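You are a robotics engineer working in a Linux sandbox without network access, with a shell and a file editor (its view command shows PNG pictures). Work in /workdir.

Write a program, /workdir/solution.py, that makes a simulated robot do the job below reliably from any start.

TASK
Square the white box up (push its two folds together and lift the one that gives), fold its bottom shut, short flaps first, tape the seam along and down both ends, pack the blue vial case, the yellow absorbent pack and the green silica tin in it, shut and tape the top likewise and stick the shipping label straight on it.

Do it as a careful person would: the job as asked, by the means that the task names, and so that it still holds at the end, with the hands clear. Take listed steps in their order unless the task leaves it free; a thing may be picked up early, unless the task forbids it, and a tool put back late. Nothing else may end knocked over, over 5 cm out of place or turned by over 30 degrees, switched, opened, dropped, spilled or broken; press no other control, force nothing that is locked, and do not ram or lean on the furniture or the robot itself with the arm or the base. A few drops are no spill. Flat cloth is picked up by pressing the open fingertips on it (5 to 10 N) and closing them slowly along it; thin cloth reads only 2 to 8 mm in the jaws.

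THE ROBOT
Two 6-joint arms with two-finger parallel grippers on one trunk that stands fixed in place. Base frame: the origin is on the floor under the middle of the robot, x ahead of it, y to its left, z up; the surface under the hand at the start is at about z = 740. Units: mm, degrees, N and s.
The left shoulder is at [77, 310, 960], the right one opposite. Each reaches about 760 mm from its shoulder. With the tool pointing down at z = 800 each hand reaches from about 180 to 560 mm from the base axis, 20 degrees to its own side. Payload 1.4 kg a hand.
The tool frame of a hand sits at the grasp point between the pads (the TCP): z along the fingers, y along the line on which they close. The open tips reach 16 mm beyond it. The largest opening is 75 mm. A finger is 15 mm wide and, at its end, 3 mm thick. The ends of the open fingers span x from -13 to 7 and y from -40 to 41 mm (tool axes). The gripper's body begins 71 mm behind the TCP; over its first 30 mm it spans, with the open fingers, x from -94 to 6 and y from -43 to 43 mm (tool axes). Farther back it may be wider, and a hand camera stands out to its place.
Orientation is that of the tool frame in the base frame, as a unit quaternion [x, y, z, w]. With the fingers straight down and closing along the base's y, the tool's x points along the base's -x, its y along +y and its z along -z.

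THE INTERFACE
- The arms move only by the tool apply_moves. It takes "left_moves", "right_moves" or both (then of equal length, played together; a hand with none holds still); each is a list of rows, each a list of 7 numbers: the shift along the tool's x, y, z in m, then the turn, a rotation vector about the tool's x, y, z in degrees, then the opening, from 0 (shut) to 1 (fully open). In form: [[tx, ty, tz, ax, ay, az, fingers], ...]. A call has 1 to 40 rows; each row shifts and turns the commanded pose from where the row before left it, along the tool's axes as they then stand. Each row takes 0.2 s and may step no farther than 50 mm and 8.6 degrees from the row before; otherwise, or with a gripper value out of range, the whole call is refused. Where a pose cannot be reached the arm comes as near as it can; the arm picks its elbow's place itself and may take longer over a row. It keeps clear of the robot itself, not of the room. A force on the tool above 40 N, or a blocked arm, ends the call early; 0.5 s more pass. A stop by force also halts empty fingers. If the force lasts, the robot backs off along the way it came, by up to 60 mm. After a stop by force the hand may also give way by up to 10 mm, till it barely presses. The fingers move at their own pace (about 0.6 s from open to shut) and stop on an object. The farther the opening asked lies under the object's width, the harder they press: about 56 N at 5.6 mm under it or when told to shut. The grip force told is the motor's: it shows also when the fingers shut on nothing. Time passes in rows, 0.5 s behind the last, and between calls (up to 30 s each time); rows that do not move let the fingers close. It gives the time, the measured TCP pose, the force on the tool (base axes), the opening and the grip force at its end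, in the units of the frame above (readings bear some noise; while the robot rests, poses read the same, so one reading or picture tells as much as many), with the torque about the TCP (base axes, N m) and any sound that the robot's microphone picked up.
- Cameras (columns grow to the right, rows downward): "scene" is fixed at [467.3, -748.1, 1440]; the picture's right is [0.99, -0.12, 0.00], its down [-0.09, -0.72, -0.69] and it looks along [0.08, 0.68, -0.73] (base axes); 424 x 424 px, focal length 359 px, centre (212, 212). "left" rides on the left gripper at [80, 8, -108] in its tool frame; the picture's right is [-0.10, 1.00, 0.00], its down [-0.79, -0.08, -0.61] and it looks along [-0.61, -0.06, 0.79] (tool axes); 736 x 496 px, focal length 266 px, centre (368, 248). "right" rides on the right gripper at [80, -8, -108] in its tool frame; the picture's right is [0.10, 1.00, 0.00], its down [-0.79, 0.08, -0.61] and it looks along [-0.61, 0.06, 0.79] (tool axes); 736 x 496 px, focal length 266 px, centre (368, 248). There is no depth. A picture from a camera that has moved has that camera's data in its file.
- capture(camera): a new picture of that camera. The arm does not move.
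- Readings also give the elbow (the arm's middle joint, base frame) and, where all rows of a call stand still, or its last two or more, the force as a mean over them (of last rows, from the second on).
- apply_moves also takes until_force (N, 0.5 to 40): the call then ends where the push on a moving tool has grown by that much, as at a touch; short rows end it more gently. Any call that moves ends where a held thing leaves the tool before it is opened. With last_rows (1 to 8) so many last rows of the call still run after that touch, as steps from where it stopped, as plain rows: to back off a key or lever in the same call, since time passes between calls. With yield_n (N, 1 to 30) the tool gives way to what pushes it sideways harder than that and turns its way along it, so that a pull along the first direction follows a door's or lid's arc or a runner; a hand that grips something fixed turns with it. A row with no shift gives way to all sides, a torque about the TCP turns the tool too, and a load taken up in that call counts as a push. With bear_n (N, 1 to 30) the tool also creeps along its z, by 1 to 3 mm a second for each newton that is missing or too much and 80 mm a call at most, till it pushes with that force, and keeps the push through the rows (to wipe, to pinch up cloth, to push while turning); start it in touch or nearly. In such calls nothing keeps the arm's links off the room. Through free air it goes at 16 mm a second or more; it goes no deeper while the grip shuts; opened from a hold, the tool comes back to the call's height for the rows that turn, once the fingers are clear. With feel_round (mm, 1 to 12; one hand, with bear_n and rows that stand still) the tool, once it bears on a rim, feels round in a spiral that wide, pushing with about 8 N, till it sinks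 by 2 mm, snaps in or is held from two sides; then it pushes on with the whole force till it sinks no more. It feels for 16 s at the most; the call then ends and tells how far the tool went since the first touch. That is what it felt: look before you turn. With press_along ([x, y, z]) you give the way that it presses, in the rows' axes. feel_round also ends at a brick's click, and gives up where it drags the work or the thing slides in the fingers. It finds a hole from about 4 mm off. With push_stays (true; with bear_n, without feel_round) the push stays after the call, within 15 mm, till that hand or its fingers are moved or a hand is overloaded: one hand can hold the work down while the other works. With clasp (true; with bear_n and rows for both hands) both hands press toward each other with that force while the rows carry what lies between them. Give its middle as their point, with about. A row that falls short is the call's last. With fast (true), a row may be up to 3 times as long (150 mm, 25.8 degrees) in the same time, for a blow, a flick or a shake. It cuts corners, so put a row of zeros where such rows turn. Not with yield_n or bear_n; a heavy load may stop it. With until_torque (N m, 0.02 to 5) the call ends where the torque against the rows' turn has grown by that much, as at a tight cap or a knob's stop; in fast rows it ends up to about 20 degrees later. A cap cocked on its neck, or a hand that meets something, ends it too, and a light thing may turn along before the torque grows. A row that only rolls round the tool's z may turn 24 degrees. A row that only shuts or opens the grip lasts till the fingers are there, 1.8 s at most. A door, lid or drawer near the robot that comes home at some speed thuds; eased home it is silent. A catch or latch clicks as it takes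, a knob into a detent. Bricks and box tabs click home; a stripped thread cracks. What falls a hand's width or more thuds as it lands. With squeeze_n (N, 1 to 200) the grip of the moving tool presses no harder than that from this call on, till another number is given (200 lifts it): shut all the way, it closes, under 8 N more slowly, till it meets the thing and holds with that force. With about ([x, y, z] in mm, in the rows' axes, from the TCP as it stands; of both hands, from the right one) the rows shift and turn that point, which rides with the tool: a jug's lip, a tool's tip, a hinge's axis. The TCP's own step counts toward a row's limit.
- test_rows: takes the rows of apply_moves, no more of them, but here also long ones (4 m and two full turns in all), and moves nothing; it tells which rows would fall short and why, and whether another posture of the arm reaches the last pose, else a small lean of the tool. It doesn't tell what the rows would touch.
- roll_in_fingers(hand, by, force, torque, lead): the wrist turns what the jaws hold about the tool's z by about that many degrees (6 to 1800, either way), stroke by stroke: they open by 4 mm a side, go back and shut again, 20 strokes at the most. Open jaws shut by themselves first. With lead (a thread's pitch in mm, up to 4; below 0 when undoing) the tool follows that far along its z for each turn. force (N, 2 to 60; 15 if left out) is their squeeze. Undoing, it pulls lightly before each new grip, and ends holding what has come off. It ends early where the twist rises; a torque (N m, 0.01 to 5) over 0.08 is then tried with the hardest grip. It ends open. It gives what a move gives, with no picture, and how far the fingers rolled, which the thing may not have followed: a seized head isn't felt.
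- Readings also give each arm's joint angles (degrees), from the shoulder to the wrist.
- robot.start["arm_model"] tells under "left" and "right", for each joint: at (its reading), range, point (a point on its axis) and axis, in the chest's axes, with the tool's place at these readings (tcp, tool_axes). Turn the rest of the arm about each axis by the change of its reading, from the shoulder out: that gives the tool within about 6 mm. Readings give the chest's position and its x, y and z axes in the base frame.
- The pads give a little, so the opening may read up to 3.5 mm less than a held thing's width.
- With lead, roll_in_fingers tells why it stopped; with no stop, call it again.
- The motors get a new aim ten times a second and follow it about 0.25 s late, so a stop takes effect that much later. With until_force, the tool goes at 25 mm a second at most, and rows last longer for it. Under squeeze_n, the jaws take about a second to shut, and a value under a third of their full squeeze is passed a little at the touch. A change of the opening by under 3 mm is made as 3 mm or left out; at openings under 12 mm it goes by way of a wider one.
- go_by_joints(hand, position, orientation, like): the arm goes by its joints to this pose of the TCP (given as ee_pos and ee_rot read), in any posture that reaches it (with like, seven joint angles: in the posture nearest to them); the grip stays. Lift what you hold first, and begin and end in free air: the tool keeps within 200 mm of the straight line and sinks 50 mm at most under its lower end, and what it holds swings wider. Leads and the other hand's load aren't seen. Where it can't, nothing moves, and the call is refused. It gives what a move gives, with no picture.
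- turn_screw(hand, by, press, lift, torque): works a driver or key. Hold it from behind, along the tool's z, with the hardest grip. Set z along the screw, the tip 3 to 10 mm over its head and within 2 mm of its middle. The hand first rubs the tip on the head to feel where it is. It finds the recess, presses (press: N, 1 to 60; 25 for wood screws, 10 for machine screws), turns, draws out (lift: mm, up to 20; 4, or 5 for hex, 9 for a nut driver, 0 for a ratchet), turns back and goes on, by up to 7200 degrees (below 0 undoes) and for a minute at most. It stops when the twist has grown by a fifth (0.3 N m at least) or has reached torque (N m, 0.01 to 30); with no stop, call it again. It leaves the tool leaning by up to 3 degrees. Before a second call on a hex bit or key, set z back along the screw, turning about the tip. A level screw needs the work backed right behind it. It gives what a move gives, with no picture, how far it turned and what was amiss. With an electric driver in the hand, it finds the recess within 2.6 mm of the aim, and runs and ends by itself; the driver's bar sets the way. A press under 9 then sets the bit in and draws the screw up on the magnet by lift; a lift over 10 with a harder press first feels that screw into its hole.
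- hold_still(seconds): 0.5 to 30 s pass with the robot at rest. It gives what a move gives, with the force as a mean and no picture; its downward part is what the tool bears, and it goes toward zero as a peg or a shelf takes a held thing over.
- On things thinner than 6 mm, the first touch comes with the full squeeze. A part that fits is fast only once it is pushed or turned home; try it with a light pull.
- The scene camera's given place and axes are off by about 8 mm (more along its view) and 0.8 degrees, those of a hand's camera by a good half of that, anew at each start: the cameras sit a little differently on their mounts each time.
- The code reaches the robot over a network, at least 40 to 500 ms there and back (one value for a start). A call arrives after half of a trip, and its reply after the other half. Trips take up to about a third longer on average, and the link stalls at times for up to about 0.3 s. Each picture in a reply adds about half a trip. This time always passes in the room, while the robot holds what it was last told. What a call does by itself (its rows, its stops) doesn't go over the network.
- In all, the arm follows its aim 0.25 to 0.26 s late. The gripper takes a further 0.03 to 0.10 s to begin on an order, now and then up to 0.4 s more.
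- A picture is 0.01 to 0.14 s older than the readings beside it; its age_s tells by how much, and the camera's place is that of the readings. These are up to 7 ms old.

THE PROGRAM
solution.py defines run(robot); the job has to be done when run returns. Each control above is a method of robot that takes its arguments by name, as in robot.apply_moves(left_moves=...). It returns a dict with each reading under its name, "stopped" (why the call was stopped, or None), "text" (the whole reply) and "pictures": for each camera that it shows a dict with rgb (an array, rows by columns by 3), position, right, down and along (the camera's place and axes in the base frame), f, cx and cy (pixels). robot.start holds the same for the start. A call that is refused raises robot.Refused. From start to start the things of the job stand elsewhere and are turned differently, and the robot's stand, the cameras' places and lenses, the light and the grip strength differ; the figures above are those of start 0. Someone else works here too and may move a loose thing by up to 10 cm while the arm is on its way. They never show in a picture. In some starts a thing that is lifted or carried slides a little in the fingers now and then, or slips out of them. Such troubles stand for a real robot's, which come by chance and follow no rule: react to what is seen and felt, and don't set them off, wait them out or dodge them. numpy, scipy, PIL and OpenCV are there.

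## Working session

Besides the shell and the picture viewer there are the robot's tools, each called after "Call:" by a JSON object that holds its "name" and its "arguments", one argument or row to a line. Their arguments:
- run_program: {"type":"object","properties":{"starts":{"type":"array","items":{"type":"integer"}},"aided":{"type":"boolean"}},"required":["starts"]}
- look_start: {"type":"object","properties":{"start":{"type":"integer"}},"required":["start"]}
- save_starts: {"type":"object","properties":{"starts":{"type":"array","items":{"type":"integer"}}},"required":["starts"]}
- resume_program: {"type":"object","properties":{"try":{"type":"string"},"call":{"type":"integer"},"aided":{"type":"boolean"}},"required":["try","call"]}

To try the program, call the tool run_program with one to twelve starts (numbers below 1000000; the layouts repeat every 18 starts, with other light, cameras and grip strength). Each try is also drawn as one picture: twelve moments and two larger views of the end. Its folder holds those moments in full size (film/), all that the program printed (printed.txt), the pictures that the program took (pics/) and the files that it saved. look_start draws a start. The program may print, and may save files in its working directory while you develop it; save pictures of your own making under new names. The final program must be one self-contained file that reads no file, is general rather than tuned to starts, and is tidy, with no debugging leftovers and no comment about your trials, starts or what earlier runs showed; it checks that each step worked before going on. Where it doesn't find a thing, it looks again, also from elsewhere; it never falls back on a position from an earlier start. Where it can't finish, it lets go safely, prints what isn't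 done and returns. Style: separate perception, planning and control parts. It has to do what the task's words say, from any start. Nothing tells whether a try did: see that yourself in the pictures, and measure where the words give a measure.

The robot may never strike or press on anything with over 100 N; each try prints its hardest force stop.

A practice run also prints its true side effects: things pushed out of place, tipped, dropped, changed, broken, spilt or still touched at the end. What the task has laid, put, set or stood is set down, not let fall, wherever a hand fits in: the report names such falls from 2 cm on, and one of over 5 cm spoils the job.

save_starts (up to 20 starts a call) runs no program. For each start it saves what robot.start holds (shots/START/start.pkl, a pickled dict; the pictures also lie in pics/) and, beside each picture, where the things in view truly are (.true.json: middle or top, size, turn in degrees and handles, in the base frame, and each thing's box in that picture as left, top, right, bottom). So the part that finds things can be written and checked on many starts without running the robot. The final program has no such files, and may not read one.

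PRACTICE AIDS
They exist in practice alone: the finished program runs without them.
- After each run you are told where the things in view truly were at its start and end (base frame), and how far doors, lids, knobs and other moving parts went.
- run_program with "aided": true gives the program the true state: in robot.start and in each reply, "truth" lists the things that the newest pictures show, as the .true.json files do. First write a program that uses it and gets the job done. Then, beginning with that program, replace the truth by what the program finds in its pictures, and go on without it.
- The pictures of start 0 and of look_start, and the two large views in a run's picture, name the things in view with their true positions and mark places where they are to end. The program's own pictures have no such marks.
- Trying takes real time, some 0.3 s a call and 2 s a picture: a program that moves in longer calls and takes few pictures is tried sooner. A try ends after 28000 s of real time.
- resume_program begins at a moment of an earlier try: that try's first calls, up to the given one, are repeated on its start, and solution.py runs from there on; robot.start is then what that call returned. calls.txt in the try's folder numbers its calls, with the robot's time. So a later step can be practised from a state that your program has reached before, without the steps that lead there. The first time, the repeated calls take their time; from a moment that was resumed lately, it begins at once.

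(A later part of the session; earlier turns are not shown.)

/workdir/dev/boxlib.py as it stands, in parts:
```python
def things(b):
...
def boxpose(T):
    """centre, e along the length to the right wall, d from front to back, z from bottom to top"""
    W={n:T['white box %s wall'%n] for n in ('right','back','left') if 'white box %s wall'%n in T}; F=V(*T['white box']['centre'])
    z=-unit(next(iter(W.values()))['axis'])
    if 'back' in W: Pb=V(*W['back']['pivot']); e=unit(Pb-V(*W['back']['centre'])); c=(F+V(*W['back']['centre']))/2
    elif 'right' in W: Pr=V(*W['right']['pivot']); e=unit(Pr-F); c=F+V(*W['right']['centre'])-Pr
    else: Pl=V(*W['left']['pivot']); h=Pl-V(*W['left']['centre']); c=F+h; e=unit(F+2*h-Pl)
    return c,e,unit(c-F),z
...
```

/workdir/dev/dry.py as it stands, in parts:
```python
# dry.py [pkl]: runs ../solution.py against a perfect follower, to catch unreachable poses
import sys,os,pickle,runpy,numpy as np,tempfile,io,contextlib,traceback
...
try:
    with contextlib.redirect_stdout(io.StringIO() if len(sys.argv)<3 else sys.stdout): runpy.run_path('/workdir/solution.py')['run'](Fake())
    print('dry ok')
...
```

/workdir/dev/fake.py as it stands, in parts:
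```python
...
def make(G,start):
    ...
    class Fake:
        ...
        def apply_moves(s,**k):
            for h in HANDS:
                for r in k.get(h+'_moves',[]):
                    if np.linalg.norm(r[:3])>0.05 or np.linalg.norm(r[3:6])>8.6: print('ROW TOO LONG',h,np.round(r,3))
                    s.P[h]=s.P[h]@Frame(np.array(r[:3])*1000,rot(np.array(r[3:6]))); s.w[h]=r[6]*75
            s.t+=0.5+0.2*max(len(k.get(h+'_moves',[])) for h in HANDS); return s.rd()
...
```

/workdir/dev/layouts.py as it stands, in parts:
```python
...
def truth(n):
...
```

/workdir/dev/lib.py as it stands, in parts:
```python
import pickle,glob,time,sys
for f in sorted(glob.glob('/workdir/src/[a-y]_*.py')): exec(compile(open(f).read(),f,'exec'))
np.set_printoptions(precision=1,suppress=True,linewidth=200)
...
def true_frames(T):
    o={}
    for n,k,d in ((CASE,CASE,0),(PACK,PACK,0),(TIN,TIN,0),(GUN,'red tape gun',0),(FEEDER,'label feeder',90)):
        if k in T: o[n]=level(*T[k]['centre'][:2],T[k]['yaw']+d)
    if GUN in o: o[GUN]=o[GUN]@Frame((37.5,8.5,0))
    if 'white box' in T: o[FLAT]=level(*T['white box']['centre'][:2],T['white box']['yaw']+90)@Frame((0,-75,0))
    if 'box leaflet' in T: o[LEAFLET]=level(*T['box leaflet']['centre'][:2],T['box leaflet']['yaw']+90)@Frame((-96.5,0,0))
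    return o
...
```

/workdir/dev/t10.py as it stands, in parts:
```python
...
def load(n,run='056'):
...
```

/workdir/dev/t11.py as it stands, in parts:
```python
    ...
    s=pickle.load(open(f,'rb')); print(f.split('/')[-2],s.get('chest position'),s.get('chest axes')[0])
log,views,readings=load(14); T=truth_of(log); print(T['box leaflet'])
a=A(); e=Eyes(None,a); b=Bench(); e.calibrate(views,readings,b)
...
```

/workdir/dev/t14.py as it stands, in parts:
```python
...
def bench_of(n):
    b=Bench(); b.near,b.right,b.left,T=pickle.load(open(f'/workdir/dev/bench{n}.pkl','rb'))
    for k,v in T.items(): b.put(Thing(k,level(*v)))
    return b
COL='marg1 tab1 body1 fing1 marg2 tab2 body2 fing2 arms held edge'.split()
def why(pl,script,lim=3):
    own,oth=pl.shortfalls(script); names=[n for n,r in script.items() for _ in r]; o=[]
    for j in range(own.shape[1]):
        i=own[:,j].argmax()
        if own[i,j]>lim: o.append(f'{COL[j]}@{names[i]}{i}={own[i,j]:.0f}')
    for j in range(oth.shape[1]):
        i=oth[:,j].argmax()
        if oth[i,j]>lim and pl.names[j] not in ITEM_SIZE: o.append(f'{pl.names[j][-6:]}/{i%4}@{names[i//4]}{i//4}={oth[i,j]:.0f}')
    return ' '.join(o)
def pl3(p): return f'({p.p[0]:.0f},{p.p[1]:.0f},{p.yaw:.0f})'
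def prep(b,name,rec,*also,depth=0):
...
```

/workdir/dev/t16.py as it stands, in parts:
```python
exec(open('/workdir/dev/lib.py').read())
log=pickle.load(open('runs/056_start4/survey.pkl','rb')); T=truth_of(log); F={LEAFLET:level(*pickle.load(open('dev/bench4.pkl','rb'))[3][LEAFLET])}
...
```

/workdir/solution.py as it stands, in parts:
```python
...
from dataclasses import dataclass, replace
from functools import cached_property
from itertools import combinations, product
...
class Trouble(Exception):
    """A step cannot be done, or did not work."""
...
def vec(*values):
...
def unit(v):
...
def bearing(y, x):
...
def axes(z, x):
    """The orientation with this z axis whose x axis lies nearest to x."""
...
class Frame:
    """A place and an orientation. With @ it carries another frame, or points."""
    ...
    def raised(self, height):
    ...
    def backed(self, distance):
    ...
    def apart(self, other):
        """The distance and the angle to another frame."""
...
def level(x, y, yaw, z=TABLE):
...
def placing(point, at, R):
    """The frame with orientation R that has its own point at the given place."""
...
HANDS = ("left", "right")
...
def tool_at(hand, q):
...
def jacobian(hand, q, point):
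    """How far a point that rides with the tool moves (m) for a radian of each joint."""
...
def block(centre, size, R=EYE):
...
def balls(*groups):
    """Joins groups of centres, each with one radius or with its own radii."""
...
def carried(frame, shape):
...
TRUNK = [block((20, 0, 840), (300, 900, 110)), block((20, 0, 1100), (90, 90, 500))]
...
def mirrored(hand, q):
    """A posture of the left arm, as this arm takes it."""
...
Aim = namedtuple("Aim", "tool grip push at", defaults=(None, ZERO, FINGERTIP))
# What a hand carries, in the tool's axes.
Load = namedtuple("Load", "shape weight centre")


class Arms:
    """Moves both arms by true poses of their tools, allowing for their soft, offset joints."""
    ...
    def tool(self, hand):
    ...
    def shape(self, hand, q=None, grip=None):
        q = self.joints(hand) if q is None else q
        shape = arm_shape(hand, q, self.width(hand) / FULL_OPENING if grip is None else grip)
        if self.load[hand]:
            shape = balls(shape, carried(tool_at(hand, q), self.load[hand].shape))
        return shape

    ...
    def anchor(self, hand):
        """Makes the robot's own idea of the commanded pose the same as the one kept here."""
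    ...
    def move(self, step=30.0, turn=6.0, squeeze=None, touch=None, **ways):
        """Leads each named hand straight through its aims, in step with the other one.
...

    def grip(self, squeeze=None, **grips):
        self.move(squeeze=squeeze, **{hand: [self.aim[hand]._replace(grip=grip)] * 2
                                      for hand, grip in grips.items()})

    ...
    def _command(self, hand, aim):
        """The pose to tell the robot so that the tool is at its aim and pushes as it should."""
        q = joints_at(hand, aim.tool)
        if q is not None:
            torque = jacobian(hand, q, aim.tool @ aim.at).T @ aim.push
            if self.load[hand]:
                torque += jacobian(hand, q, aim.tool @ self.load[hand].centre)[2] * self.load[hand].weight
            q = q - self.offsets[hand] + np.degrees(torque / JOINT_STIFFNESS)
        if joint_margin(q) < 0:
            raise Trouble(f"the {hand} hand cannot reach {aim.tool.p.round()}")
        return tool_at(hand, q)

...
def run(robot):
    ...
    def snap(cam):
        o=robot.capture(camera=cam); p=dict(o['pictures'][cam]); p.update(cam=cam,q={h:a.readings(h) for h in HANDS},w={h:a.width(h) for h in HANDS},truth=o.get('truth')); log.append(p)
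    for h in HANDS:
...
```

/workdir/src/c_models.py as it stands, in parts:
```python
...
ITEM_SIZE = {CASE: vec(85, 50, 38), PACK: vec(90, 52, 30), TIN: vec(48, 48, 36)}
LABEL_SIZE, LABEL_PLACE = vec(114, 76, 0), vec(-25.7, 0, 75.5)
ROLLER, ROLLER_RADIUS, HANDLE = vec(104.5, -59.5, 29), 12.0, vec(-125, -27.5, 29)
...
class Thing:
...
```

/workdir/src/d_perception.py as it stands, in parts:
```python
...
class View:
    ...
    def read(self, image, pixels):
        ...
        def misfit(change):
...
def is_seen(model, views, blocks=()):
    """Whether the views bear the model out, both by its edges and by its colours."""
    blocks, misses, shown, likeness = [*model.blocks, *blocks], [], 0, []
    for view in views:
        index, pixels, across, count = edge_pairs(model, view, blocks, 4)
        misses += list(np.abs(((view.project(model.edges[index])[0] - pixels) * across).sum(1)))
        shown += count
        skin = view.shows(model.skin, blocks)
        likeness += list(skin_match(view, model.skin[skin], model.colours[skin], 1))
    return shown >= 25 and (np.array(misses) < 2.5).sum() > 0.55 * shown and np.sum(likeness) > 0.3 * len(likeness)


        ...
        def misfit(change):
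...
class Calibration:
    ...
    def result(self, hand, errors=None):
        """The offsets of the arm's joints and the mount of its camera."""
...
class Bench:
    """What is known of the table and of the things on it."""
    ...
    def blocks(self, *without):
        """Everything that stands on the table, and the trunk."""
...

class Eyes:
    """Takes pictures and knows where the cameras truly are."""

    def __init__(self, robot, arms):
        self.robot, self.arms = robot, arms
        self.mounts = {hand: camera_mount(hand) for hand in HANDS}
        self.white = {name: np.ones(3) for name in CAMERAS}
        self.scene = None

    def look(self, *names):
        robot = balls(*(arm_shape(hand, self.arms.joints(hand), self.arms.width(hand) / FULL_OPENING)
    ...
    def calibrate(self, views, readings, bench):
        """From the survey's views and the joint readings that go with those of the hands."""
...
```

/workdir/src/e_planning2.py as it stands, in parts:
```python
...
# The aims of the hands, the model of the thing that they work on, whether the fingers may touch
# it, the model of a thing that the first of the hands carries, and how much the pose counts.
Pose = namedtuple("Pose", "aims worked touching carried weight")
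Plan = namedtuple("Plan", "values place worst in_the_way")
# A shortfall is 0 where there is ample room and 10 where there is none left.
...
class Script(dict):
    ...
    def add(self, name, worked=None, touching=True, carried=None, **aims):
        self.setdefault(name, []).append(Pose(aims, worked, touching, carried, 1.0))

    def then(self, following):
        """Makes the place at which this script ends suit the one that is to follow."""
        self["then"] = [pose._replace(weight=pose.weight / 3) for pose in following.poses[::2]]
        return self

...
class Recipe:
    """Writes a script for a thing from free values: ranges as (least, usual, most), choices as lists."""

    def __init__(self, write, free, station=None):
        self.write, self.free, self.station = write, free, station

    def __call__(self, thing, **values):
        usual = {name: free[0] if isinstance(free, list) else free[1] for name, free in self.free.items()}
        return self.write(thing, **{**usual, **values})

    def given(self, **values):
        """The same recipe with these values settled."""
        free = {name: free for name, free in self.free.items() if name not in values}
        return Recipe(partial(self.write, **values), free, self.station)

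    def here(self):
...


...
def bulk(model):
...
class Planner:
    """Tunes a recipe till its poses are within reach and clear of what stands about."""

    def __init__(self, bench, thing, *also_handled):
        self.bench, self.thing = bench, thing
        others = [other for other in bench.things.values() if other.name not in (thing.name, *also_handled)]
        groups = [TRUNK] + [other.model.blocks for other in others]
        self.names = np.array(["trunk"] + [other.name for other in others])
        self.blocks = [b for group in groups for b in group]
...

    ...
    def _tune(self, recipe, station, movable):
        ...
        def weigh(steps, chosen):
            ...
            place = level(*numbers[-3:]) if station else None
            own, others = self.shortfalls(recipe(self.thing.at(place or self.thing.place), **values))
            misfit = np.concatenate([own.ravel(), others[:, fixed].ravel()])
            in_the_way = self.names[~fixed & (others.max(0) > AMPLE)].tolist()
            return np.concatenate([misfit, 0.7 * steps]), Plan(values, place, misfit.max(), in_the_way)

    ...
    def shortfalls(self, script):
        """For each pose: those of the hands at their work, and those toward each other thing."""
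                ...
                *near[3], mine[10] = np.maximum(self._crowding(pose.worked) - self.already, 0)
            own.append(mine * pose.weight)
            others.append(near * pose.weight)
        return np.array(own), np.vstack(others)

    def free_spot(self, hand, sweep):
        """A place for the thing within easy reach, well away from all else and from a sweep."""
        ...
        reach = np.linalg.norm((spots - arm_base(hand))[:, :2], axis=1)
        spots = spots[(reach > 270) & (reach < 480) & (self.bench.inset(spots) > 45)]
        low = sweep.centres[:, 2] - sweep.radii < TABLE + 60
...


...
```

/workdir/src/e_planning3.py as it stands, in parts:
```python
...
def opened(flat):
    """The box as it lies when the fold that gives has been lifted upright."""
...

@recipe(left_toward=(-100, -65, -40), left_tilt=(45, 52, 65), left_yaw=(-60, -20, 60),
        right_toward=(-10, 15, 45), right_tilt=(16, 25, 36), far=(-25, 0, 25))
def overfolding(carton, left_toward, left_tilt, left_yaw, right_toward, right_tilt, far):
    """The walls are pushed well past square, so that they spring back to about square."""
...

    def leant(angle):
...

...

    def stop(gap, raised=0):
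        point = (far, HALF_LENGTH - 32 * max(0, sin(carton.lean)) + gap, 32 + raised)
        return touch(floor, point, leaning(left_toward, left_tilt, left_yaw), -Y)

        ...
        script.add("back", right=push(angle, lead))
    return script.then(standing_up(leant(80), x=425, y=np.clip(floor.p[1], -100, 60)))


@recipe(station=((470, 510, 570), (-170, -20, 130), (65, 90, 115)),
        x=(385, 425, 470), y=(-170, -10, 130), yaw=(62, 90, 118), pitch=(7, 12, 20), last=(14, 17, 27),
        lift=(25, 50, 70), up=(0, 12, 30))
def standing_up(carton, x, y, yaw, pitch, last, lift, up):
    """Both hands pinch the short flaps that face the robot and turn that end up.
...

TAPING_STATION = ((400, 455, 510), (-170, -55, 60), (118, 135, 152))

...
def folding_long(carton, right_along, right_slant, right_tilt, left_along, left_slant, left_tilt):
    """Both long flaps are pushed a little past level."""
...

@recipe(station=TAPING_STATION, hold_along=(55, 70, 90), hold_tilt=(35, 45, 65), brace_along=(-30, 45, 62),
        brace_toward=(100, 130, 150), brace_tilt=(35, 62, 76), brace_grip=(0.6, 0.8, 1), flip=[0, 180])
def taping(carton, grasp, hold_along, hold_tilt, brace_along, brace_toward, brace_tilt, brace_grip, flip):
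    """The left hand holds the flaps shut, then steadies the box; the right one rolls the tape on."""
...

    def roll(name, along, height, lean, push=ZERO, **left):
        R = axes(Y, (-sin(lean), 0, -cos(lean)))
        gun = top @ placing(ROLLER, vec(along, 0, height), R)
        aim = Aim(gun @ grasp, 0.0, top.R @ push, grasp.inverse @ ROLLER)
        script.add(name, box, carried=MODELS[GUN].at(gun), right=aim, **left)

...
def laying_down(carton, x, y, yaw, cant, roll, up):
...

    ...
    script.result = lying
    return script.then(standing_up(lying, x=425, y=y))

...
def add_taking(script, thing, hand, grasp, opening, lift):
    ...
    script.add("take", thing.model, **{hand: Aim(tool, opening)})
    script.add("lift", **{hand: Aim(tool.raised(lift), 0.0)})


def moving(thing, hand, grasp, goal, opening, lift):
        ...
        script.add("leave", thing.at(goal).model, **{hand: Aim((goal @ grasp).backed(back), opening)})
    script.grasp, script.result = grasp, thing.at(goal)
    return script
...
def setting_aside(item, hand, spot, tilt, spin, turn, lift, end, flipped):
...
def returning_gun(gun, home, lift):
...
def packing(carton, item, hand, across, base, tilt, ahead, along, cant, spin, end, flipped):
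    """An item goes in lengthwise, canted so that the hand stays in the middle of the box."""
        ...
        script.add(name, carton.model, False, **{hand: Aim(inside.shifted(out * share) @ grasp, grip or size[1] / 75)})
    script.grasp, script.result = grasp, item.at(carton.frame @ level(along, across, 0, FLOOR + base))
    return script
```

```bash
cd /workdir; export OMP_NUM_THREADS=1; cat > dev/ed.py <<'E'
def sub(f,a,b):
    f='/workdir/src/'+f+'.py'; s=open(f).read(); assert s.count(a)==1,(f,a,s.count(a)); open(f,'w').write(s.replace(a,b))
def cut(f,a,b,new):
    f='/workdir/src/'+f+'.py'; s=open(f).read(); assert s.count(a)==1,(f,a,s.count(a)); i=s.index(a); j=s.index(b,i) if b else len(s); open(f,'w').write(s[:i]+new+s[j:])
E
PYTHONPATH=dev python - <<'E'
from ed import *
P2,P3='e_planning2','e_planning3'
sub(P2,'and how much the pose counts.\nPose = namedtuple("Pose", "aims worked touching carried weight")','and whether the pose is binding.\nPose = namedtuple("Pose", "aims worked touching carried binding")')
sub(P2,'carried, 1.0))','carried, True))')
sub(P2,'pose._replace(weight=pose.weight / 3)','pose._replace(binding=False)')
sub(P2,'''            own.append(mine * pose.weight)
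            others.append(near * pose.weight)
''','''            own.append(mine if pose.binding else AMPLE * mine / (mine + 8))
            others.append(near if pose.binding else AMPLE * near / (near + 8))
''')
sub(P2,'''"""Writes a script for a thing from free values: ranges as (least, usual, most), choices as lists."""''','''"""Writes a script for things from free values: ranges as (least, usual, most), choices as lists."""''')
sub(P2,'def __call__(self, thing, **values):','def __call__(self, *things, **values):')
sub(P2,'return self.write(thing, **{**usual, **values})','return self.write(*things, **{**usual, **values})')
sub(P2,'''    def __init__(self, bench, thing, *also_handled):
        self.bench, self.thing = bench, thing
        others = [other for other in bench.things.values() if other.name not in (thing.name, *also_handled)]
''','''    def __init__(self, bench, thing, *also_handled):
        self.bench, self.thing, self.also_handled = bench, thing, also_handled
        handled = [one.name for one in (thing, *also_handled)]
        others = [other for other in bench.things.values() if other.name not in handled]
''')
sub(P2,'''            own, others = self.shortfalls(recipe(self.thing.at(place or self.thing.place), **values))
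''','''            script = recipe(self.thing.at(place or self.thing.place), *self.also_handled, **values)
            own, others = self.shortfalls(script)
''')
sub(P2,'Plan(values, place, misfit.max(), in_the_way)','Plan(values, place, script, misfit.max(), in_the_way)')
sub(P2,'"values place worst in_the_way"','"values place script worst in_the_way"')
sub(P2,'(reach > 270) & (reach < 480)','(reach > 270) & (reach < 420)')
sub(P3,'''@recipe(left_toward=(-100, -65, -40), left_tilt=(45, 52, 65), left_yaw=(-60, -20, 60),
        right_toward=(-10, 15, 45), right_tilt=(16, 25, 36), far=(-25, 0, 25))''','''@recipe(left_toward=(-100, -50, -15), left_tilt=(45, 64, 76), left_yaw=(-60, 40, 90),
        right_toward=(-10, 15, 45), right_tilt=(16, 25, 36), far=(-25, 0, 25), stop_far=(-35, -20, 25))''')
sub(P3,'right_toward, right_tilt, far):','right_toward, right_tilt, far, stop_far):')
sub(P3,'point = (far, HALF_LENGTH - 32','point = (stop_far, HALF_LENGTH - 32')
sub(P3,'standing_up(leant(80), x=425, y=np.clip(floor.p[1], -100, 60))','standing_up(leant(80), y=np.clip(floor.p[1], -100, 60))')
sub(P3,'''x=(385, 425, 470), y=(-170, -10, 130), yaw=(62, 90, 118), pitch=(7, 12, 20), last=(14, 17, 27),
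        lift=(25, 50, 70), up=(0, 12, 30))''','''x=(380, 402, 470), y=(-170, -10, 130), yaw=(62, 90, 118), pitch=(7, 17, 22), last=(14, 19, 27),
        lift=(25, 45, 70), up=(0, 16, 30))''')
sub(P3,'standing_up(lying, x=425, y=y)','standing_up(lying, x=420, y=y)')
sub(P3,'def taping(carton, grasp, hold_along,','def taping(carton, gun, grasp, hold_along,')
sub(P3,'''        gun = top @ placing(ROLLER, vec(along, 0, height), R)
        aim = Aim(gun @ grasp, 0.0, top.R @ push, grasp.inverse @ ROLLER)
        script.add(name, box, carried=MODELS[GUN].at(gun), right=aim, **left)''','''        place = top @ placing(ROLLER, vec(along, 0, height), R)
        aim = Aim(place @ grasp, 0.0, top.R @ push, grasp.inverse @ ROLLER)
        script.add(name, box, carried=gun.at(place).model, right=aim, **left)''')
sub(P3,'hold_tilt=(35, 45, 65)','hold_tilt=(35, 52, 65)')
sub(P3,'TAPING_STATION = ((400, 455, 510), (-170, -55, 60), (118, 135, 152))','TAPING_STATION = ((420, 490, 540), (-170, -60, 60), (118, 134, 152))')
sub('d_perception','''    """Whether the views bear the model out, both by its edges and by its colours."""''','''    """Whether the views bear the model out, both by its edges and by its colours; None if they miss it."""''')
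sub('d_perception','''    return shown >= 25 and (np.array(misses) < 2.5).sum() > 0.55 * shown and np.sum(likeness) > 0.3 * len(likeness)
''','''    if shown < 25:
        return None
    return bool((np.array(misses) < 2.5).sum() > 0.55 * shown and np.sum(likeness) > 0.3 * len(likeness))
''')
sub('d_perception','''

class Eyes:''','''
    def review(self, views, *without):
        """Finds anew the things that the views show to have left their places."""
        for name, thing in list(self.things.items()):
            if name not in without and name in LOOSE and is_seen(thing.model, views, self.blocks(name)) is False:
                self.find(name, views)


class Eyes:''')
sub('c_models','LABEL_SIZE, LABEL_PLACE =','LOOSE = (*ITEM_SIZE, GUN, FEEDER)\nLABEL_SIZE, LABEL_PLACE =')
sub('f_control','''    def grip(self, squeeze=None, **grips):''','''    def follow(self, poses, step=6.0, turn=3.0, **how):
        """Goes through the poses of a script."""
        ways = {hand: [self.aim[hand]] for hand in HANDS if any(hand in pose.aims for pose in poses)}
        for pose, (hand, way) in product(poses, ways.items()):
            way.append(pose.aims.get(hand, way[-1]))
        return self.move(step, turn, **how, **{hand: way[1:] for hand, way in ways.items()})

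    def grip(self, squeeze=None, **grips):''')
sub('f_control','''# What a hand carries, in the tool's axes.
Load = namedtuple("Load", "shape weight centre")
''','''# What a hand carries: the thing as it lay, the tool's frame in that of the thing, and its weight.
Load = namedtuple("Load", "thing grasp weight")
''')
sub('f_control','''            shape = balls(shape, carried(tool_at(hand, q), self.load[hand].shape))
''','''            thing, grasp, _ = self.load[hand]
            shape = balls(shape, carried(tool_at(hand, q) @ grasp.inverse, bulk(thing.form)))
''')
sub('f_control','''            torque += jacobian(hand, q, aim.tool @ self.load[hand].centre)[2] * self.load[hand].weight
''','''            _, grasp, weight = self.load[hand]
            torque += jacobian(hand, q, (aim.tool @ grasp.inverse).p)[2] * weight
''')
E
cat > src/g_job.py <<'E'


# ======================================================================================
# The job
# ======================================================================================

# Postures of the left arm from which its camera sees the table; the right arm mirrors them.
SURVEY = ((-29, -42, 145, 18, 24, -59), (-53, -42, 149, 23, -53, 20), (-25, 15, 95, 50, 0, -25),
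          (14, 10, 95, 58, 0, 0), (16, 10, 104, 29, 63, 99), (-55, -15, 111, 70, -19, 95),
          (30, 30, 103, 62, 60, -81), (-10, -25, 125, 45, 10, 0))
LOOKOUTS = (SURVEY[7], SURVEY[0], SURVEY[1], SURVEY[3])
UNKNOWN_TABLE = [block((900, 0, 790), (1280, 2000, 100)), block((900, 0, 900), (520, 2000, 400))]
# Where each item lies across the box, and how high above its floor.
STOWAGE = {CASE: (-32, 0), PACK: (32, 0), TIN: (28, ITEM_SIZE[PACK][2])}


class Worker:
    """Looks, makes room, and picks things up and puts them down."""

    def __init__(self, robot):
        self.arms = Arms(robot)
        self.eyes = Eyes(robot, self.arms)
        self.bench = Bench()
        self.things = self.bench.things

    def travel(self, **goals):
        self.arms.travel([*self.bench.blocks(), self.bench.table], **goals)

    def survey(self):
        for hand in HANDS:
            self.arms.anchor(hand)
        views, readings = [], []
        for posture in SURVEY:
            self.arms.travel(TRUNK + UNKNOWN_TABLE, **postured(posture, HANDS))
            views += self.eyes.look(*(CAMERAS if posture in LOOKOUTS[::2] else HANDS))
            readings += [self.arms.readings(hand) for hand in HANDS]
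        self.eyes.calibrate(views, readings, self.bench)

    def glance(self, name, *states):
        """Looks for a thing without moving, and tells whether it was found."""
        views = self.eyes.look()
        self.bench.review(views, name)
        return self.bench.find(name, views, states)

    def seek(self, name, *states):
        """Looks for a thing from one place after another."""
        views = []
        for posture in LOOKOUTS:
            self.travel(**postured(posture, [hand for hand in HANDS if not self.arms.load[hand]]))
            views += self.eyes.look()
            self.bench.review(views, name)
            if self.bench.find(name, views, states):
                return self.things[name]
        raise Trouble(f"the {name} is not to be seen")

    def see(self, name, *states):
        return self.things[name] if self.glance(name, *states) else self.seek(name, *states)

    def make_room(self, recipe, name, *also):
        """Moves what has to be moved for a recipe, and gives it with all its values settled."""
        for _ in range(7):
            plan = Planner(self.bench, *(self.things[one] for one in (name, *also))).plan(recipe)
            if plan.in_the_way:
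                self.set_aside(plan.in_the_way[0], plan.script.sweep)
            elif plan.place:
                self.shift(name, plan.place)
            else:
                return recipe.given(**plan.values)
        raise Trouble(f"no room can be made to work on the {name}")

    def prepare(self, recipe, *names):
        """Takes the hands to the first pose of a recipe, and gives it settled for the things as seen from there."""
        for _ in range(4):
            settled = self.make_room(recipe, *names)
            before = [self.things[name] for name in names]
            self.travel(**settled(*before)["ready"][0].aims)
            seen = self.glance(names[-1])
            if not seen:
                self.seek(names[-1])
            if not has_moved(before[-1], self.things[names[-1]]):
                self.travel(**settled(*(self.things[name] for name in names))["ready"][0].aims)
                return settled
        raise Trouble(f"the {names[-1]} does not stay where it is")

    def script(self, recipe, name):
        return self.prepare(recipe, name)(self.things[name])

    def shift(self, name, goal):
        script = self.script((dragging if name == FLAT else shifting).given(goal=goal), name)
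        self.arms.follow(script["take"], 5)
        self.arms.follow(script["shift"], 7, 2)
        self.bench.put(self.things[name].at(goal))
        self.arms.follow(script["leave"])
        self.see(name)

    def pick_up(self, name, hand, script):
        width, squeeze, weight = HOLDING[name]
        self.arms.follow(script["take"], 10)
        self.arms.grip(squeeze, **{hand: 0.0})
        if abs(self.arms.width(hand) - width) > 7:
            raise Trouble(f"the {name} is not in the fingers")
        self.arms.load[hand] = Load(self.things.pop(name), script.grasp, weight)
        self.arms.follow(script["lift"], 10)

    def put_down(self, hand, place, opening):
        """Sets what a hand carries down from just above a place, and lets go of it."""
        thing, grasp, _ = self.arms.load[hand]
        self.arms.move(5, **{hand: place @ grasp})
        self.arms.load[hand] = None
        self.bench.put(thing.at(place))
        self.arms.grip(**{hand: opening})
        self.arms.move(12, **{hand: (place @ grasp).backed(75)})

    def move_thing(self, name, hand, recipe):
        script = self.script(recipe, name)
        self.pick_up(name, hand, script)
        self.arms.follow(script["carry"], 20, 5)
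        self.put_down(hand, script.result.place, script["leave"][0].aims[hand].grip)
        self.see(name)

    def set_aside(self, name, sweep):
        item = self.things[name]
        hand = nearer_hand(item)
        spot = Planner(self.bench, item).free_spot(hand, sweep)
        self.move_thing(name, hand, setting_aside.given(hand=hand, spot=spot))


# The width of each thing in the fingers, the squeeze for it, and its weight.
HOLDING = {CASE: (50, 15, 1), PACK: (51, 10, 0.5), TIN: (48, 15, 0.5), GUN: (21, 200, 4)}


def postured(posture, hands):
    return {hand: Aim(tool_at(hand, mirrored(hand, posture)), 1.0) for hand in hands}


def has_moved(before, after):
    distance, angle = before.place.apart(after.place)
    return distance > 16 or angle > 8


def nearer_hand(thing):
    return "left" if thing.place.p[1] > 0 else "right"


class Job(Worker):
    """The steps of the task."""

    def __init__(self, robot):
        super().__init__(robot)
        self.gun_home = self.gun_park = None

    def steps(self):
        return [("find the things", self.survey),
                ("square the box up", self.square_up),
                ("stand the box on end", self.stand_up),
                ("fold the bottom's short flaps in", self.fold_short),
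                ("shut and tape the bottom", self.shut_and_tape),
                ("turn the box over", self.turn_over),
                *((f"pack the {name}", partial(self.pack, name)) for name in STOWAGE),
                ("fold the top's short flaps in", self.fold_short),
                ("shut and tape the top", self.shut_and_tape),
                ("put the tape gun back", self.return_gun)]

    @property
    def box(self):
        return self.things[BOX]

    def change_box(self, **changes):
        self.bench.put(replace(self.box, **changes))

    def square_up(self):
        if FLAT in self.things:
            script = self.script(opening, FLAT)
            self.arms.follow(script["take"], 4)
            self.arms.follow(script["lift"], 5)
            self.bench.put(opened(self.things.pop(FLAT)))
            if not self.glance(BOX):
                raise Trouble("the fold has not come up")
            script = self.make_room(overfolding.here(), BOX)(self.box)
            self.arms.move(5, left=self.arms.aim["left"]._replace(tool=self.arms.aim["left"].tool.raised(15)))
            self.arms.move(8, left=script["ready"][0].aims["left"])
        else:
            script = self.script(overfolding, BOX)
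        for name, step in (("take", 5), ("push", 6), ("clear", 25), ("over", 7), ("back", 10)):
            self.arms.follow(script[name], step, step / 4 + 2)
        self.bench.put(script.result)
        if abs(self.see(BOX).lean) > 30:
            raise Trouble("the box has sprung back too far")

    def stand_up(self):
        script = self.script(standing_up, BOX)
        self.arms.follow(script["take"], 8)
        self.arms.grip(25, left=0.0, right=0.0)
        self.arms.follow(script["turn"], 8, 2.5)
        self.arms.follow(script["rest"], 3)
        self.arms.grip(3, left=0.0, right=0.0)
        self.arms.follow(script["swing"], 3)
        self.bench.put(script.result)
        self.arms.grip(left=0.5, right=0.5)
        self.arms.follow(script["leave"], 10)
        self.see(BOX)

    def fold_short(self):
        script = self.script(folding_short, BOX)
        for name, step in (("take", 10), ("fold", 6), ("deep", 5), ("leave", 8)):
            self.arms.follow(script[name], step, 4)
        self.change_box(flaps=(86.0, 86.0, *self.box.flaps[2:]))
        if min(self.see(BOX).flaps[:2]) < 78:
            raise Trouble("a short flap has sprung back too far")

    def fold_long(self):
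        script = self.script(folding_long.here(), BOX)
        for name, step in (("take", 10), ("fold", 5), ("leave", 8)):
            self.arms.follow(script[name], step)
        self.change_box(flaps=(90.0, 90.0, 45.0, 45.0))
        if min(self.see(BOX).flaps[2:]) < 28:
            raise Trouble("a long flap has sprung back too far")

    def shut_and_tape(self):
        self.make_room(taping.given(grasp=WORKING_GRASP), BOX, GUN)
        self.fold_long()
        self.take_gun()
        self.tape()
        self.park_gun()

    def take_gun(self):
        if not self.gun_home:
            self.prepare(parking_gun, GUN)
            self.gun_home = self.things[GUN].place
            self.move_thing(GUN, "right", parking_gun)
        self.pick_up(GUN, "right", self.script(taking_gun, GUN))

    def tape(self):
        gun, grasp, _ = self.arms.load["right"]
        recipe = taping.given(grasp=grasp).here()
        recipe = recipe.given(**Planner(self.bench, self.box, gun).plan(recipe).values)
        self.travel(**recipe(self.box, gun)["ready"][0].aims)
        self.glance(BOX)
        script = recipe(self.box, gun)
        for name, step in (("ready", 8), ("hold", 5), ("start", 4), ("brace", 8), ("finish", 4), ("cut", 4), ("leave", 8)):
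            self.arms.follow(script[name], step)
        self.change_box(flaps=SHUT)

    def park_gun(self):
        gun, grasp, _ = self.arms.load["right"]
        self.travel(left=REST["left"], right=(gun.place @ grasp).raised(60))
        self.put_down("right", gun.place, 0.7)
        self.see(GUN)

    def return_gun(self):
        self.move_thing(GUN, "right", returning_gun.given(home=self.gun_home))

    def turn_over(self):
        if not self.box.bottom_shut:
            self.change_box(tip=180.0, lean=0.0, flaps=UPRIGHT, bottom_shut=True)
        if self.box.tip == 180:
            script = self.script(laying_down, BOX)
            self.arms.follow(script["take"], 4)
            self.arms.follow(script["turn"], 6)
            self.bench.put(script.result)
            self.arms.follow(script["leave"], 4)
            self.see(BOX)
        self.stand_up()

    def pack(self, name):
        hand, (across, base) = nearer_hand(self.things[name]), STOWAGE[name]
        recipe = self.prepare(packing.given(hand=hand, across=across, base=base), BOX, name)
        item = self.things[name]
        script = recipe(self.box, item)
        self.pick_up(name, hand, script)
        self.travel(**{hand: script["above"][0].aims[hand]._replace(grip=0.0)})
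        self.glance(BOX)
        script = recipe(self.box, item)
        self.arms.move(10, **{hand: [pose.aims[hand]._replace(grip=0.0) for pose in script["above"] + script["lower"]]})
        self.arms.load[hand] = None
        self.arms.grip(**{hand: script["leave"][0].aims[hand].grip})
        self.arms.follow(script["leave"], 12)


def run(robot):
    job = Job(robot)
    for what, step in job.steps():
        step()
E
PYTHONPATH=dev python - <<'E'
from ed import *
P3='e_planning3'
sub(P3,'''    return script.then(standing_up(leant(80), y=''','''    script.result = leant(80)
    return script.then(standing_up(leant(80), y=''')
sub(P3,'''    script.add("lift", **{hand: Aim(tool.raised(lift), 0.0)})
''','''    script.add("lift", **{hand: Aim(tool.raised(lift), 0.0)})
    script.grasp = grasp
''')
sub(P3,'script.grasp, script.result = grasp, thing.at(goal)','script.result = thing.at(goal)')
sub(P3,'script.grasp, script.result = grasp, item.at(','script.result = item.at(')
E
cat > dev/harness.py <<'E'


# ---- development harness ----
import pickle,sys,types,time,base64,io,traceback,zlib
np.set_printoptions(precision=1,suppress=True,linewidth=200)
if getattr(sys.modules.get(__name__),'Frame',None) is not Frame:
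    _m=types.ModuleType(__name__); _m.__dict__.update(globals()); sys.modules[__name__]=_m
class Proxy:
    def __init__(s,robot,n=0): s.robot=robot; s.n=n; s.start=robot.start; s.Refused=robot.Refused; s.truth={}; s.clock=0
    def __getattr__(s,name):
        f=getattr(s.robot,name)
        def call(**k):
            s.n+=1; o=f(**k); t=o.get('truth') or []; t=t['things'] if isinstance(t,dict) else t
            s.clock=o.get('clock',s.clock)
            if name=='capture':
                for x in t: s.truth[x['name']]=dict(x,n=s.n)
            if o.get('heard') or o.get('stopped'): print(f'  [{s.n}] heard',o.get('heard'),'stopped',o.get('stopped'))
            return o
        return call
class _P(pickle.Pickler):
    def persistent_id(s,o): return 'robot' if isinstance(o,Proxy) else None
    def reducer_override(s,o):
        if isinstance(o,Thing): return type(o),tuple(getattr(o,f) for f in o.__dataclass_fields__)
        if isinstance(o,Arms): return object.__new__,(Arms,),{**o.__dict__,'reply':{k:v for k,v in o.reply.items() if k not in('pictures','truth')}}
        return NotImplemented
class _U(pickle.Unpickler):
    robot=None
    def persistent_load(s,i): return s.robot
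    def find_class(s,m,n): return globals()[n] if n in globals() and m.split('.')[0] not in('numpy','builtins','functools','copyreg') else super().find_class(m,n)
def dumps(o): b=io.BytesIO(); _P(b).dump(o); return b.getvalue()
def loads(b,robot=None): u=_U(io.BytesIO(b)); u.robot=robot; return u.load()
def f3(p): return f'({p.p[0]:.0f},{p.p[1]:.0f},{p.yaw:.0f})'
def show(t): return f3(t.place)+(f' tip{t.tip:.0f} lean{t.lean:.0f} {np.round(t.flaps).astype(int).tolist()}'.replace(', ',',') if t.name==BOX else '')
def true_of(name,T,n):
    T={k:v for k,v in T.items() if v['n']>n-4}; V=np.array
    if name in (BOX,FLAT):
        if 'white box' not in T: return ''
        if name==FLAT: return f3(level(*T['white box']['centre'][:2],T['white box']['yaw']+90)@Frame((0,-75,0)))
        W={k:T['white box %s wall'%k] for k in ('right','back','left') if 'white box %s wall'%k in T}; F=V(T['white box']['centre'],float)
        if not W: return 'no wall'
        z=-unit(next(iter(W.values()))['axis'])
        if 'back' in W: e=unit(V(W['back']['pivot'],float)-W['back']['centre']); c=(F+W['back']['centre'])/2
        elif 'right' in W: e=unit(V(W['right']['pivot'])-F); c=F+W['right']['centre']-W['right']['pivot']
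        else: h=V(W['left']['pivot'],float)-W['left']['centre']; c=F+h; e=unit(F+2*h-W['left']['pivot'])
        fl=' '.join(f"{k.split()[2][0]}{k.split()[3][0]}{v.get('now',0):.0f}" for k,v in T.items() if k.endswith('flap') and abs(v.get('now',0))>3)
        return f"({c[0]:.0f},{c[1]:.0f},{bearing(e[1],e[0])%180:.0f}) z{c[2]:.0f} tip{np.degrees(np.arccos(z[2])):.0f} wall{next(iter(W.values())).get('now',0):.0f} {fl}"
    k={GUN:'red tape gun',LEAFLET:'box leaflet'}.get(name,name)
    if k not in T: return ''
    f=level(*T[k]['centre'][:2],T[k]['yaw']+90*(name==FEEDER))
    return f3(f@Frame((37.5,8.5,0)) if name==GUN else f)+f" z{T[k]['centre'][2]:.0f}"
COL='marg1 tab1 body1 fing1 marg2 tab2 body2 fing2 arms held edge'.split()
def why(pl,script,lim=3):
    own,oth=pl.shortfalls(script); names=[n for n,r in script.items() for _ in r]; o=[]
    for j in range(own.shape[1]):
        i=own[:,j].argmax()
        if own[i,j]>lim: o.append(f'{COL[j]}@{names[i]}{i}={own[i,j]:.0f}')
    for j in range(oth.shape[1]):
        i=oth[:,j].argmax()
        if oth[i,j]>lim and pl.names[j] not in ITEM_SIZE: o.append(f'{pl.names[j][-6:]}/{i%4}@{names[i//4]}{i//4}={oth[i,j]:.0f}')
    return ' '.join(o)
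R_=None; LOOKS={}
def instrument():
    find,plan,look=Bench.find,Planner.plan,Eyes.look
    def find2(s,name,views,others=()):
        t=time.process_time(); was=s.things.get(name); ok=find(s,name,views,others)
        if R_.n>45 or not ok: print(f'  [{R_.n}] {name[-6:]}',show(s.things[name]) if ok else 'NOT FOUND, guess '+(show(was) if was else ''),'T',true_of(name,R_.truth,R_.n),f'{time.process_time()-t:.0f}s')
        return ok
    def plan2(s,rec):
        t=time.process_time(); w=rec.write
        while hasattr(w,'func'): w=w.func
        try: p=plan(s,rec)
        except Trouble:
            p=s._tune(rec,rec.station,ITEM_SIZE); print(' FAIL',w.__name__,f3(p.place or s.thing.place),why(s,p.script)); raise
        print(f' {w.__name__}','->'+f3(p.place) if p.place else '',f'w{p.worst:.1f} {time.process_time()-t:.0f}s',[k[-4:] for k in p.in_the_way] or '',why(s,p.script)); return p
    def look2(s,*names):
        vs=look(s,*names)
        if s.scene is not None:
            d=dict(n=R_.n,views=[(v.name,{**v.picture,'rgb':cv2.imencode('.jpg',v.rgb,[1,97])[1]},v.camera,cv2.imencode('.png',v.free)[1],v.white) for v in vs],things=dict(JOB.things),truth=dict(R_.truth),tools={h:s.arms.tool(h) for h in HANDS},load=dict(s.arms.load),bench=(JOB.bench.near,JOB.bench.right,JOB.bench.left))
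            open(f'look{R_.n:03d}.pkl','wb').write(dumps(d))
        return vs
    Bench.find,Planner.plan,Eyes.look=find2,plan2,look2
def checkpoint(tag):
    open(f'cp_{tag}.pkl','wb').write(dumps((R_.n,JOB))); print(f'== {tag} call {R_.n} t={R_.clock:.0f}',flush=True)
def snap(tag=''):
    JOB.eyes.look(); print(f'  [{R_.n}] {tag}',true_of(BOX,R_.truth,R_.n))
def run(robot):
    global R_,JOB
    R_=Proxy(robot); instrument()
    if STATE: R_.n,JOB=loads(zlib.decompress(base64.b64decode(STATE)),R_)
    else: JOB=Job(R_)
    job=JOB
    try:
        if EXTRA: exec(EXTRA,globals(),) 
        for k,(what,step) in enumerate(job.steps()):
            if FIRST<=k<LAST:
                checkpoint(k); print('  ',what)
                job.persist(step) if hasattr(job,'persist') and not RAW else step()
        checkpoint(min(LAST,99))
    except Exception:
        print(traceback.format_exc()[-700:]); checkpoint('err')
E
cat > dev/mk.py <<'E'
"""mk.py [FIRST [LAST]] [-s run/tag] [-x extra.py] [-raw] [-final]"""
import sys,glob,base64,zlib,pickle,re
A=sys.argv[1:]; src=''.join(open(f).read() for f in sorted(glob.glob('/workdir/src/[a-y]_*.py')))
def opt(k):
    if k in A: i=A.index(k); v=A[i+1]; del A[i:i+2]; return v
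st,ex=opt('-s'),opt('-x'); N=[int(a) for a in A if a.isdigit()]
if '-final' not in A:
    S=None
    if st:
        r,tag=st.split('/'); d=glob.glob(f'/workdir/runs/{r}*')[0]; b=open(f'{d}/cp_{tag}.pkl','rb').read(); S=base64.b64encode(zlib.compress(b)).decode()
        print(d.split('/')[-1],re.findall(rf'== {tag} call \d+',open(d+'/printed.txt').read()))
    src+=open('/workdir/dev/harness.py').read()+f'STATE={S!r}\nFIRST={N[0] if N else 0}\nLAST={N[1] if len(N)>1 else 99}\nRAW={"-raw" in A}\nEXTRA={(open(ex).read() if ex else None)!r}\n'
open('/workdir/solution.py','w').write(src); compile(src,'solution.py','exec')
E
python dev/mk.py 0 4; python -c "exec(open('solution.py').read())"
```

```text
(no output)
```

Call:
{"name": "run_program", "arguments": {
  "starts": [4],
  "aided": true
}}

```text
start 4: the program crashed; ended at 0 s after 0 calls; force stops 0; side effects: none; picture: runs/057_start4/film.png
truly, at the start (base frame, mm): white box middle [495.0, -25.0, 742.0], turned -90.0 degrees; blue vial case middle [490.0, 277.0, 759.0], turned 91.0 degrees; white box inside top [450.0, -25.0, 818.0], turned -90.0 degrees; yellow absorbent pack middle [490.0, 149.0, 755.0], turned -100.0 degrees; green silica tin middle [400.0, -365.0, 758.0], turned -90.0 degrees; shipping label middle [615.0, 240.0, 815.0], turned -90.0 degrees; white box back bottom flap middle [406.0, -175.0, 751.0], turned to 0.0 degrees (shut 90.0, open 0.0); white box right bottom flap middle [410.0, -210.0, 744.0], turned to -0.0 degrees (shut 90.0, open 0.0); white box front bottom flap middle [406.0, -25.0, 742.0], turned to 0.0 degrees (shut 90.0, open 0.0); white box left bottom flap middle [410.0, 10.0, 748.0], turned to 0.0 degrees (shut 90.0, open 0.0); white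 box back wall middle [495.0, -175.0, 751.0], turned to 178.0 degrees (shut 90.0, open 0.0); white box left wall middle [495.0, 10.0, 748.0], turned to 2.0 degrees (shut 90.0, open 0.0); white box right wall middle [495.0, -210.0, 744.0], turned to 2.0 degrees (shut 90.0, open 0.0); label feeder middle [641.0, 240.0, 777.0], turned -90.0 degrees; white box left top flap middle [580.0, 10.0, 748.0], turned to 0.0 degrees (shut 90.0, open 0.0); white box back top flap middle [584.0, -175.0, 751.0], turned to 0.0 degrees (shut 90.0, open 0.0)
truly, at the end (base frame, mm): white box middle [495.0, -25.0, 742.0], turned -90.0 degrees; blue vial case middle [490.0, 277.0, 759.0], turned 91.0 degrees; white box inside top [450.0, -25.0, 818.0], turned -90.0 degrees; yellow absorbent pack middle [490.0, 149.0, 755.0], turned -100.0 degrees; green silica tin middle [400.0, -365.0, 758.0], turned -90.0 degrees; shipping label middle [615.0, 240.0, 815.0], turned -90.0 degrees; white box back bottom flap middle [406.0, -175.0, 751.0], turned to 0.0 degrees (shut 90.0, open 0.0); white box right bottom flap middle [410.0, -210.0, 744.0], turned to -0.0 degrees (shut 90.0, open 0.0); white box front bottom flap middle [406.0, -25.0, 742.0], turned to 0.0 degrees (shut 90.0, open 0.0); white box left bottom flap middle [410.0, 10.0, 748.0], turned to 0.0 degrees (shut 90.0, open 0.0); white box back wall middle [495.0, -175.0, 751.0], turned to 178.0 degrees (shut 90.0, open 0.0); white box left wall middle [495.0, 10.0, 748.0], turned to 2.0 degrees (shut 90.0, open 0.0); white box right wall middle [495.0, -210.0, 744.0], turned to 2.0 degrees (shut 90.0, open 0.0); label feeder middle [641.0, 240.0, 777.0], turned -90.0 degrees; white box left top flap middle [580.0, 10.0, 748.0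], turned to 0.0 degrees (shut 90.0, open 0.0); white box back top flap middle [584.0, -175.0, 751.0], turned to 0.0 degrees (shut 90.0, open 0.0)
truly, parts that move: white box back bottom flap turns from 90 (shut) to 0 (open) degrees: 0 at the start, 0 to 0 on the way, 0 at the end; white box right bottom flap turns from 90 (shut) to 0 (open) degrees: -0 at the start, -0 to -0 on the way, -0 at the end; white box front bottom flap turns from 90 (shut) to 0 (open) degrees: 0 at the start, 0 to 0 on the way, 0 at the end; white box left bottom flap turns from 90 (shut) to 0 (open) degrees: 0 at the start, 0 to 0 on the way, 0 at the end; white box back wall turns from 90 (shut) to 0 (open) degrees: 178 at the start, 178 to 178 on the way, 178 at the end; white box left wall turns from 90 (shut) to 0 (open) degrees: 2 at the start, 2 to 2 on the way, 2 at the end; white box right wall turns from 90 (shut) to 0 (open) degrees: 2 at the start, 2 to 2 on the way, 2 at the end; white box left top flap turns from 90 (shut) to 0 (open) degrees: 0 at the start, 0 to 0 on the way, 0 at the end
Traceback (most recent call last):
  File "solution.py", line 2274, in run
    checkpoint(k); print('  ',what)
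    ~~~~~~~~~~^^^
  File "solution.py", line 2261, in checkpoint
    open(f'cp_{tag}.pkl','wb').write(dumps((R_.n,JOB))); print(f'== {tag} call {R_.n} t={R_.clock:.0f}',flush=True)
                                     ~~~~~^^^^^^^^^^^^
  File "solution.py", line 2208, in dumps
    def dumps(o): b=io.BytesIO(); _P(b).dump(o); return b.getvalue()
                                  ~~~~~~~~~~^^^
_pickle.PicklingError: Can't pickle <class '<run_path>.Job'>: import of module '<run_path>' failed

Traceback (most recent call last):
  File "solution.py", line 2274, in run
    checkpoint(k); print('  ',what)
    ~~~~~~~~~~^^^
  File "solution.py", line 2261, in checkpoint
    open(f'cp_{tag}.pkl','wb').write(dumps((R_.n,JOB))); print(f'== {tag} call {R_.n} t={R_.clock:.0f}',flush=True)
                                     ~~~~~^^^^^^^^^^^^
  File "solution.py", line 2208, in dumps
    def dumps(o): b=io.BytesIO(); _P(b).dump(o); return b.getvalue()
                                  ~~~~~~~~~~^^^
_pickle.PicklingError: Can't pickle <class '<run_path>.Job'>: import of module '<run_path>' failed

During handling of the above exception, another exception occurred:

Traceback (most recent call last):
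  File "solution.py", line 2278, in run
    print(traceback.format_exc()[-700:]); checkpoint('err')
                                          ~~~~~~~~~~^^^^^^^
  File "solution.py", line 2261, in checkpoint
    open(f'cp_{tag}.pkl','wb').write(dumps((R_.n,JOB))); print(f'== {tag} call {R_.n} t={R_.clock:.0f}',flush=True)
                                     ~~~~~^^^^^^^^^^^^
  File "solution.py", line 2208, in dumps
    def dumps(o): b=io.BytesIO(); _P(b).dump(o); return b.getvalue()
                                  ~~~~~~~~~~^^^
_pickle.PicklingError: Can't pickle <class '<run_path>.Job'>: import of module '<run_path>' failed
```

```bash
cd /workdir; export OMP_NUM_THREADS=1; python - <<'E'
s=open('dev/harness.py').read()
a=s.index("if getattr(sys.modules"); b=s.index("class Proxy")
s=s[:a]+s[b:]
s=s.replace("def persistent_id(s,o): return 'robot' if isinstance(o,Proxy) else None","""def persistent_id(s,o):
        if isinstance(o,Proxy): return 'robot'
        if isinstance(o,(type,types.FunctionType)) and globals().get(o.__name__) is o and o.__module__==__name__: return o.__name__""")
s=s.replace("def persistent_load(s,i): return s.robot","def persistent_load(s,i): return s.robot if i=='robot' else globals()[i]")
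a=s.index("    def find_class"); b=s.index("def dumps")
s=s[:a]+s[b:]
s=s.replace("if isinstance(o,Arms): return object.__new__,(Arms,),","if isinstance(o,(Load,Aim,Block,Balls)): return type(o),tuple(o)\n        if isinstance(o,Frame): return Frame,(o.p,o.R)\n        if isinstance(o,(Job,Eyes,Bench)): return _new,(type(o),),o.__dict__\n        if isinstance(o,Arms): return _new,(Arms,),")
s=s.replace("class _P(","def _new(c): return object.__new__(c)\nclass _P(")
open('dev/harness.py','w').write(s)
s=open('dev/lib.py').read()
s=s.replace("np.set_printoptions","exec(open('/workdir/dev/harness.py').read())\nnp.set_printoptions",1)
open('dev/lib.py','w').write(s)
s=open('dev/fake.py').read()
s=s.replace("s.t=0;","s.floor={h:0 for h in HANDS}; s.t=0;").replace("s.w[h]=r[6]*75","s.w[h]=max(r[6]*75,s.floor[h])")
open('dev/fake.py','w').write(s)
E
cat > dev/dry.py <<'E'
"""whole job on a perfect follower, from the true layouts: dry.py N... [-f FIRST]"""
exec(open('/workdir/dev/lib.py').read())
sys.path.insert(0,'/workdir/dev'); import fake,os
os.chdir('/tmp')
def load_bench(b,n):
    b.near,b.right,b.left,T=pickle.load(open(f'/workdir/dev/bench{n}.pkl','rb'))
    for k,v in T.items(): b.put(Thing(k,level(*v)))
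instrument(); start=pickle.load(open('/workdir/shots/4/start.pkl','rb'))
Worker.glance=lambda s,name,*a,**k: name in s.things
pick=Worker.pick_up
def pick2(s,name,hand,*a,**k):
    R_.robot.floor[hand]=HOLDING[name][0]; pick(s,name,hand,*a,**k)
Worker.pick_up=pick2
grip=Arms.grip
def grip2(s,squeeze=None,**g):
    for h,v in g.items():
        if v>0.05: R_.robot.floor[h]=0
    grip(s,squeeze,**g)
Arms.grip=grip2
if os.path.exists('/workdir/dev/drystubs.py'): exec(open('/workdir/dev/drystubs.py').read())
for n in sys.argv[1:]:
    R_=Proxy(fake.make(globals(),start)); JOB=job=Job(R_); load_bench(job.bench,n); print('START',n,flush=True); t0=time.time()
    job.arms.travel(TRUNK,**postured(SURVEY[-1],HANDS))
    try:
        for k,(what,step) in list(enumerate(job.steps()))[1:]:
            print('==',k,what,R_.n,round(R_.clock),flush=True); loads(dumps((R_.n,JOB))); step()
        print('DONE',n,R_.n,round(R_.clock),round(time.time()-t0))
    except Exception: print('BROKE',n,traceback.format_exc()[-600:])
E
timeout 550 python dev/dry.py 4
```

```text
START 4
== 1 square the box up 1 2
 opening  w3.0 2s ['case', 'pack'] feeder/0@take1=3
 setting_aside  w1.5 0s  
 opening  w3.0 2s ['pack'] feeder/0@take1=3
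 setting_aside  w0.1 0s  
 opening  w3.0 1s  feeder/0@take1=3
 overfolding  w2.5 0s  
== 2 stand the box on end 31 80
 standing_up ->(531,-24,90) w0.9 3s  
 shifting  w0.0 0s  
 standing_up  w0.9 1s  
== 3 fold the bottom's short flaps in 46 118
 folding_short  w0.2 0s  
== 4 shut and tape the bottom 52 143
 taping ->(499,-136,131) w0.7 9s  
 shifting  w1.2 1s  
 taping ->(499,-136,131) w0.7 10s  
 shifting  w1.0 1s  
 taping ->(499,-136,131) w0.7 10s  
 shifting  w1.0 1s  
 taping ->(499,-136,131) w0.7 10s  
 shifting  w1.0 1s  
 taping ->(499,-136,131) w0.7 9s  
 shifting  w1.0 1s  
 taping ->(499,-136,131) w0.7 10s  
 shifting  w1.0 1s  
 taping ->(499,-136,131) w0.7 10s  
 shifting  w1.0 1s  
BROKE 4 ecent call last):
  File "/workdir/dev/dry.py", line 26, in <module>
    print('==',k,what,R_.n,round(R_.clock),flush=True); loads(dumps((R_.n,JOB))); step()
                                                                                  ~~~~^^
  File "/workdir/src/g_job.py", line 220, in shut_and_tape
    self.make_room(taping.given(grasp=WORKING_GRASP), BOX, GUN)
    ~~~~~~~~~~~~~~^^^^^^^^^^^^^^^^^^^^^^^^^^^^^^^^^^^^^^^^^^^^^
  File "/workdir/src/g_job.py", line 69, in make_room
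    raise Trouble(f"no room can be made to work on the {name}")
Trouble: no room can be made to work on the box
```

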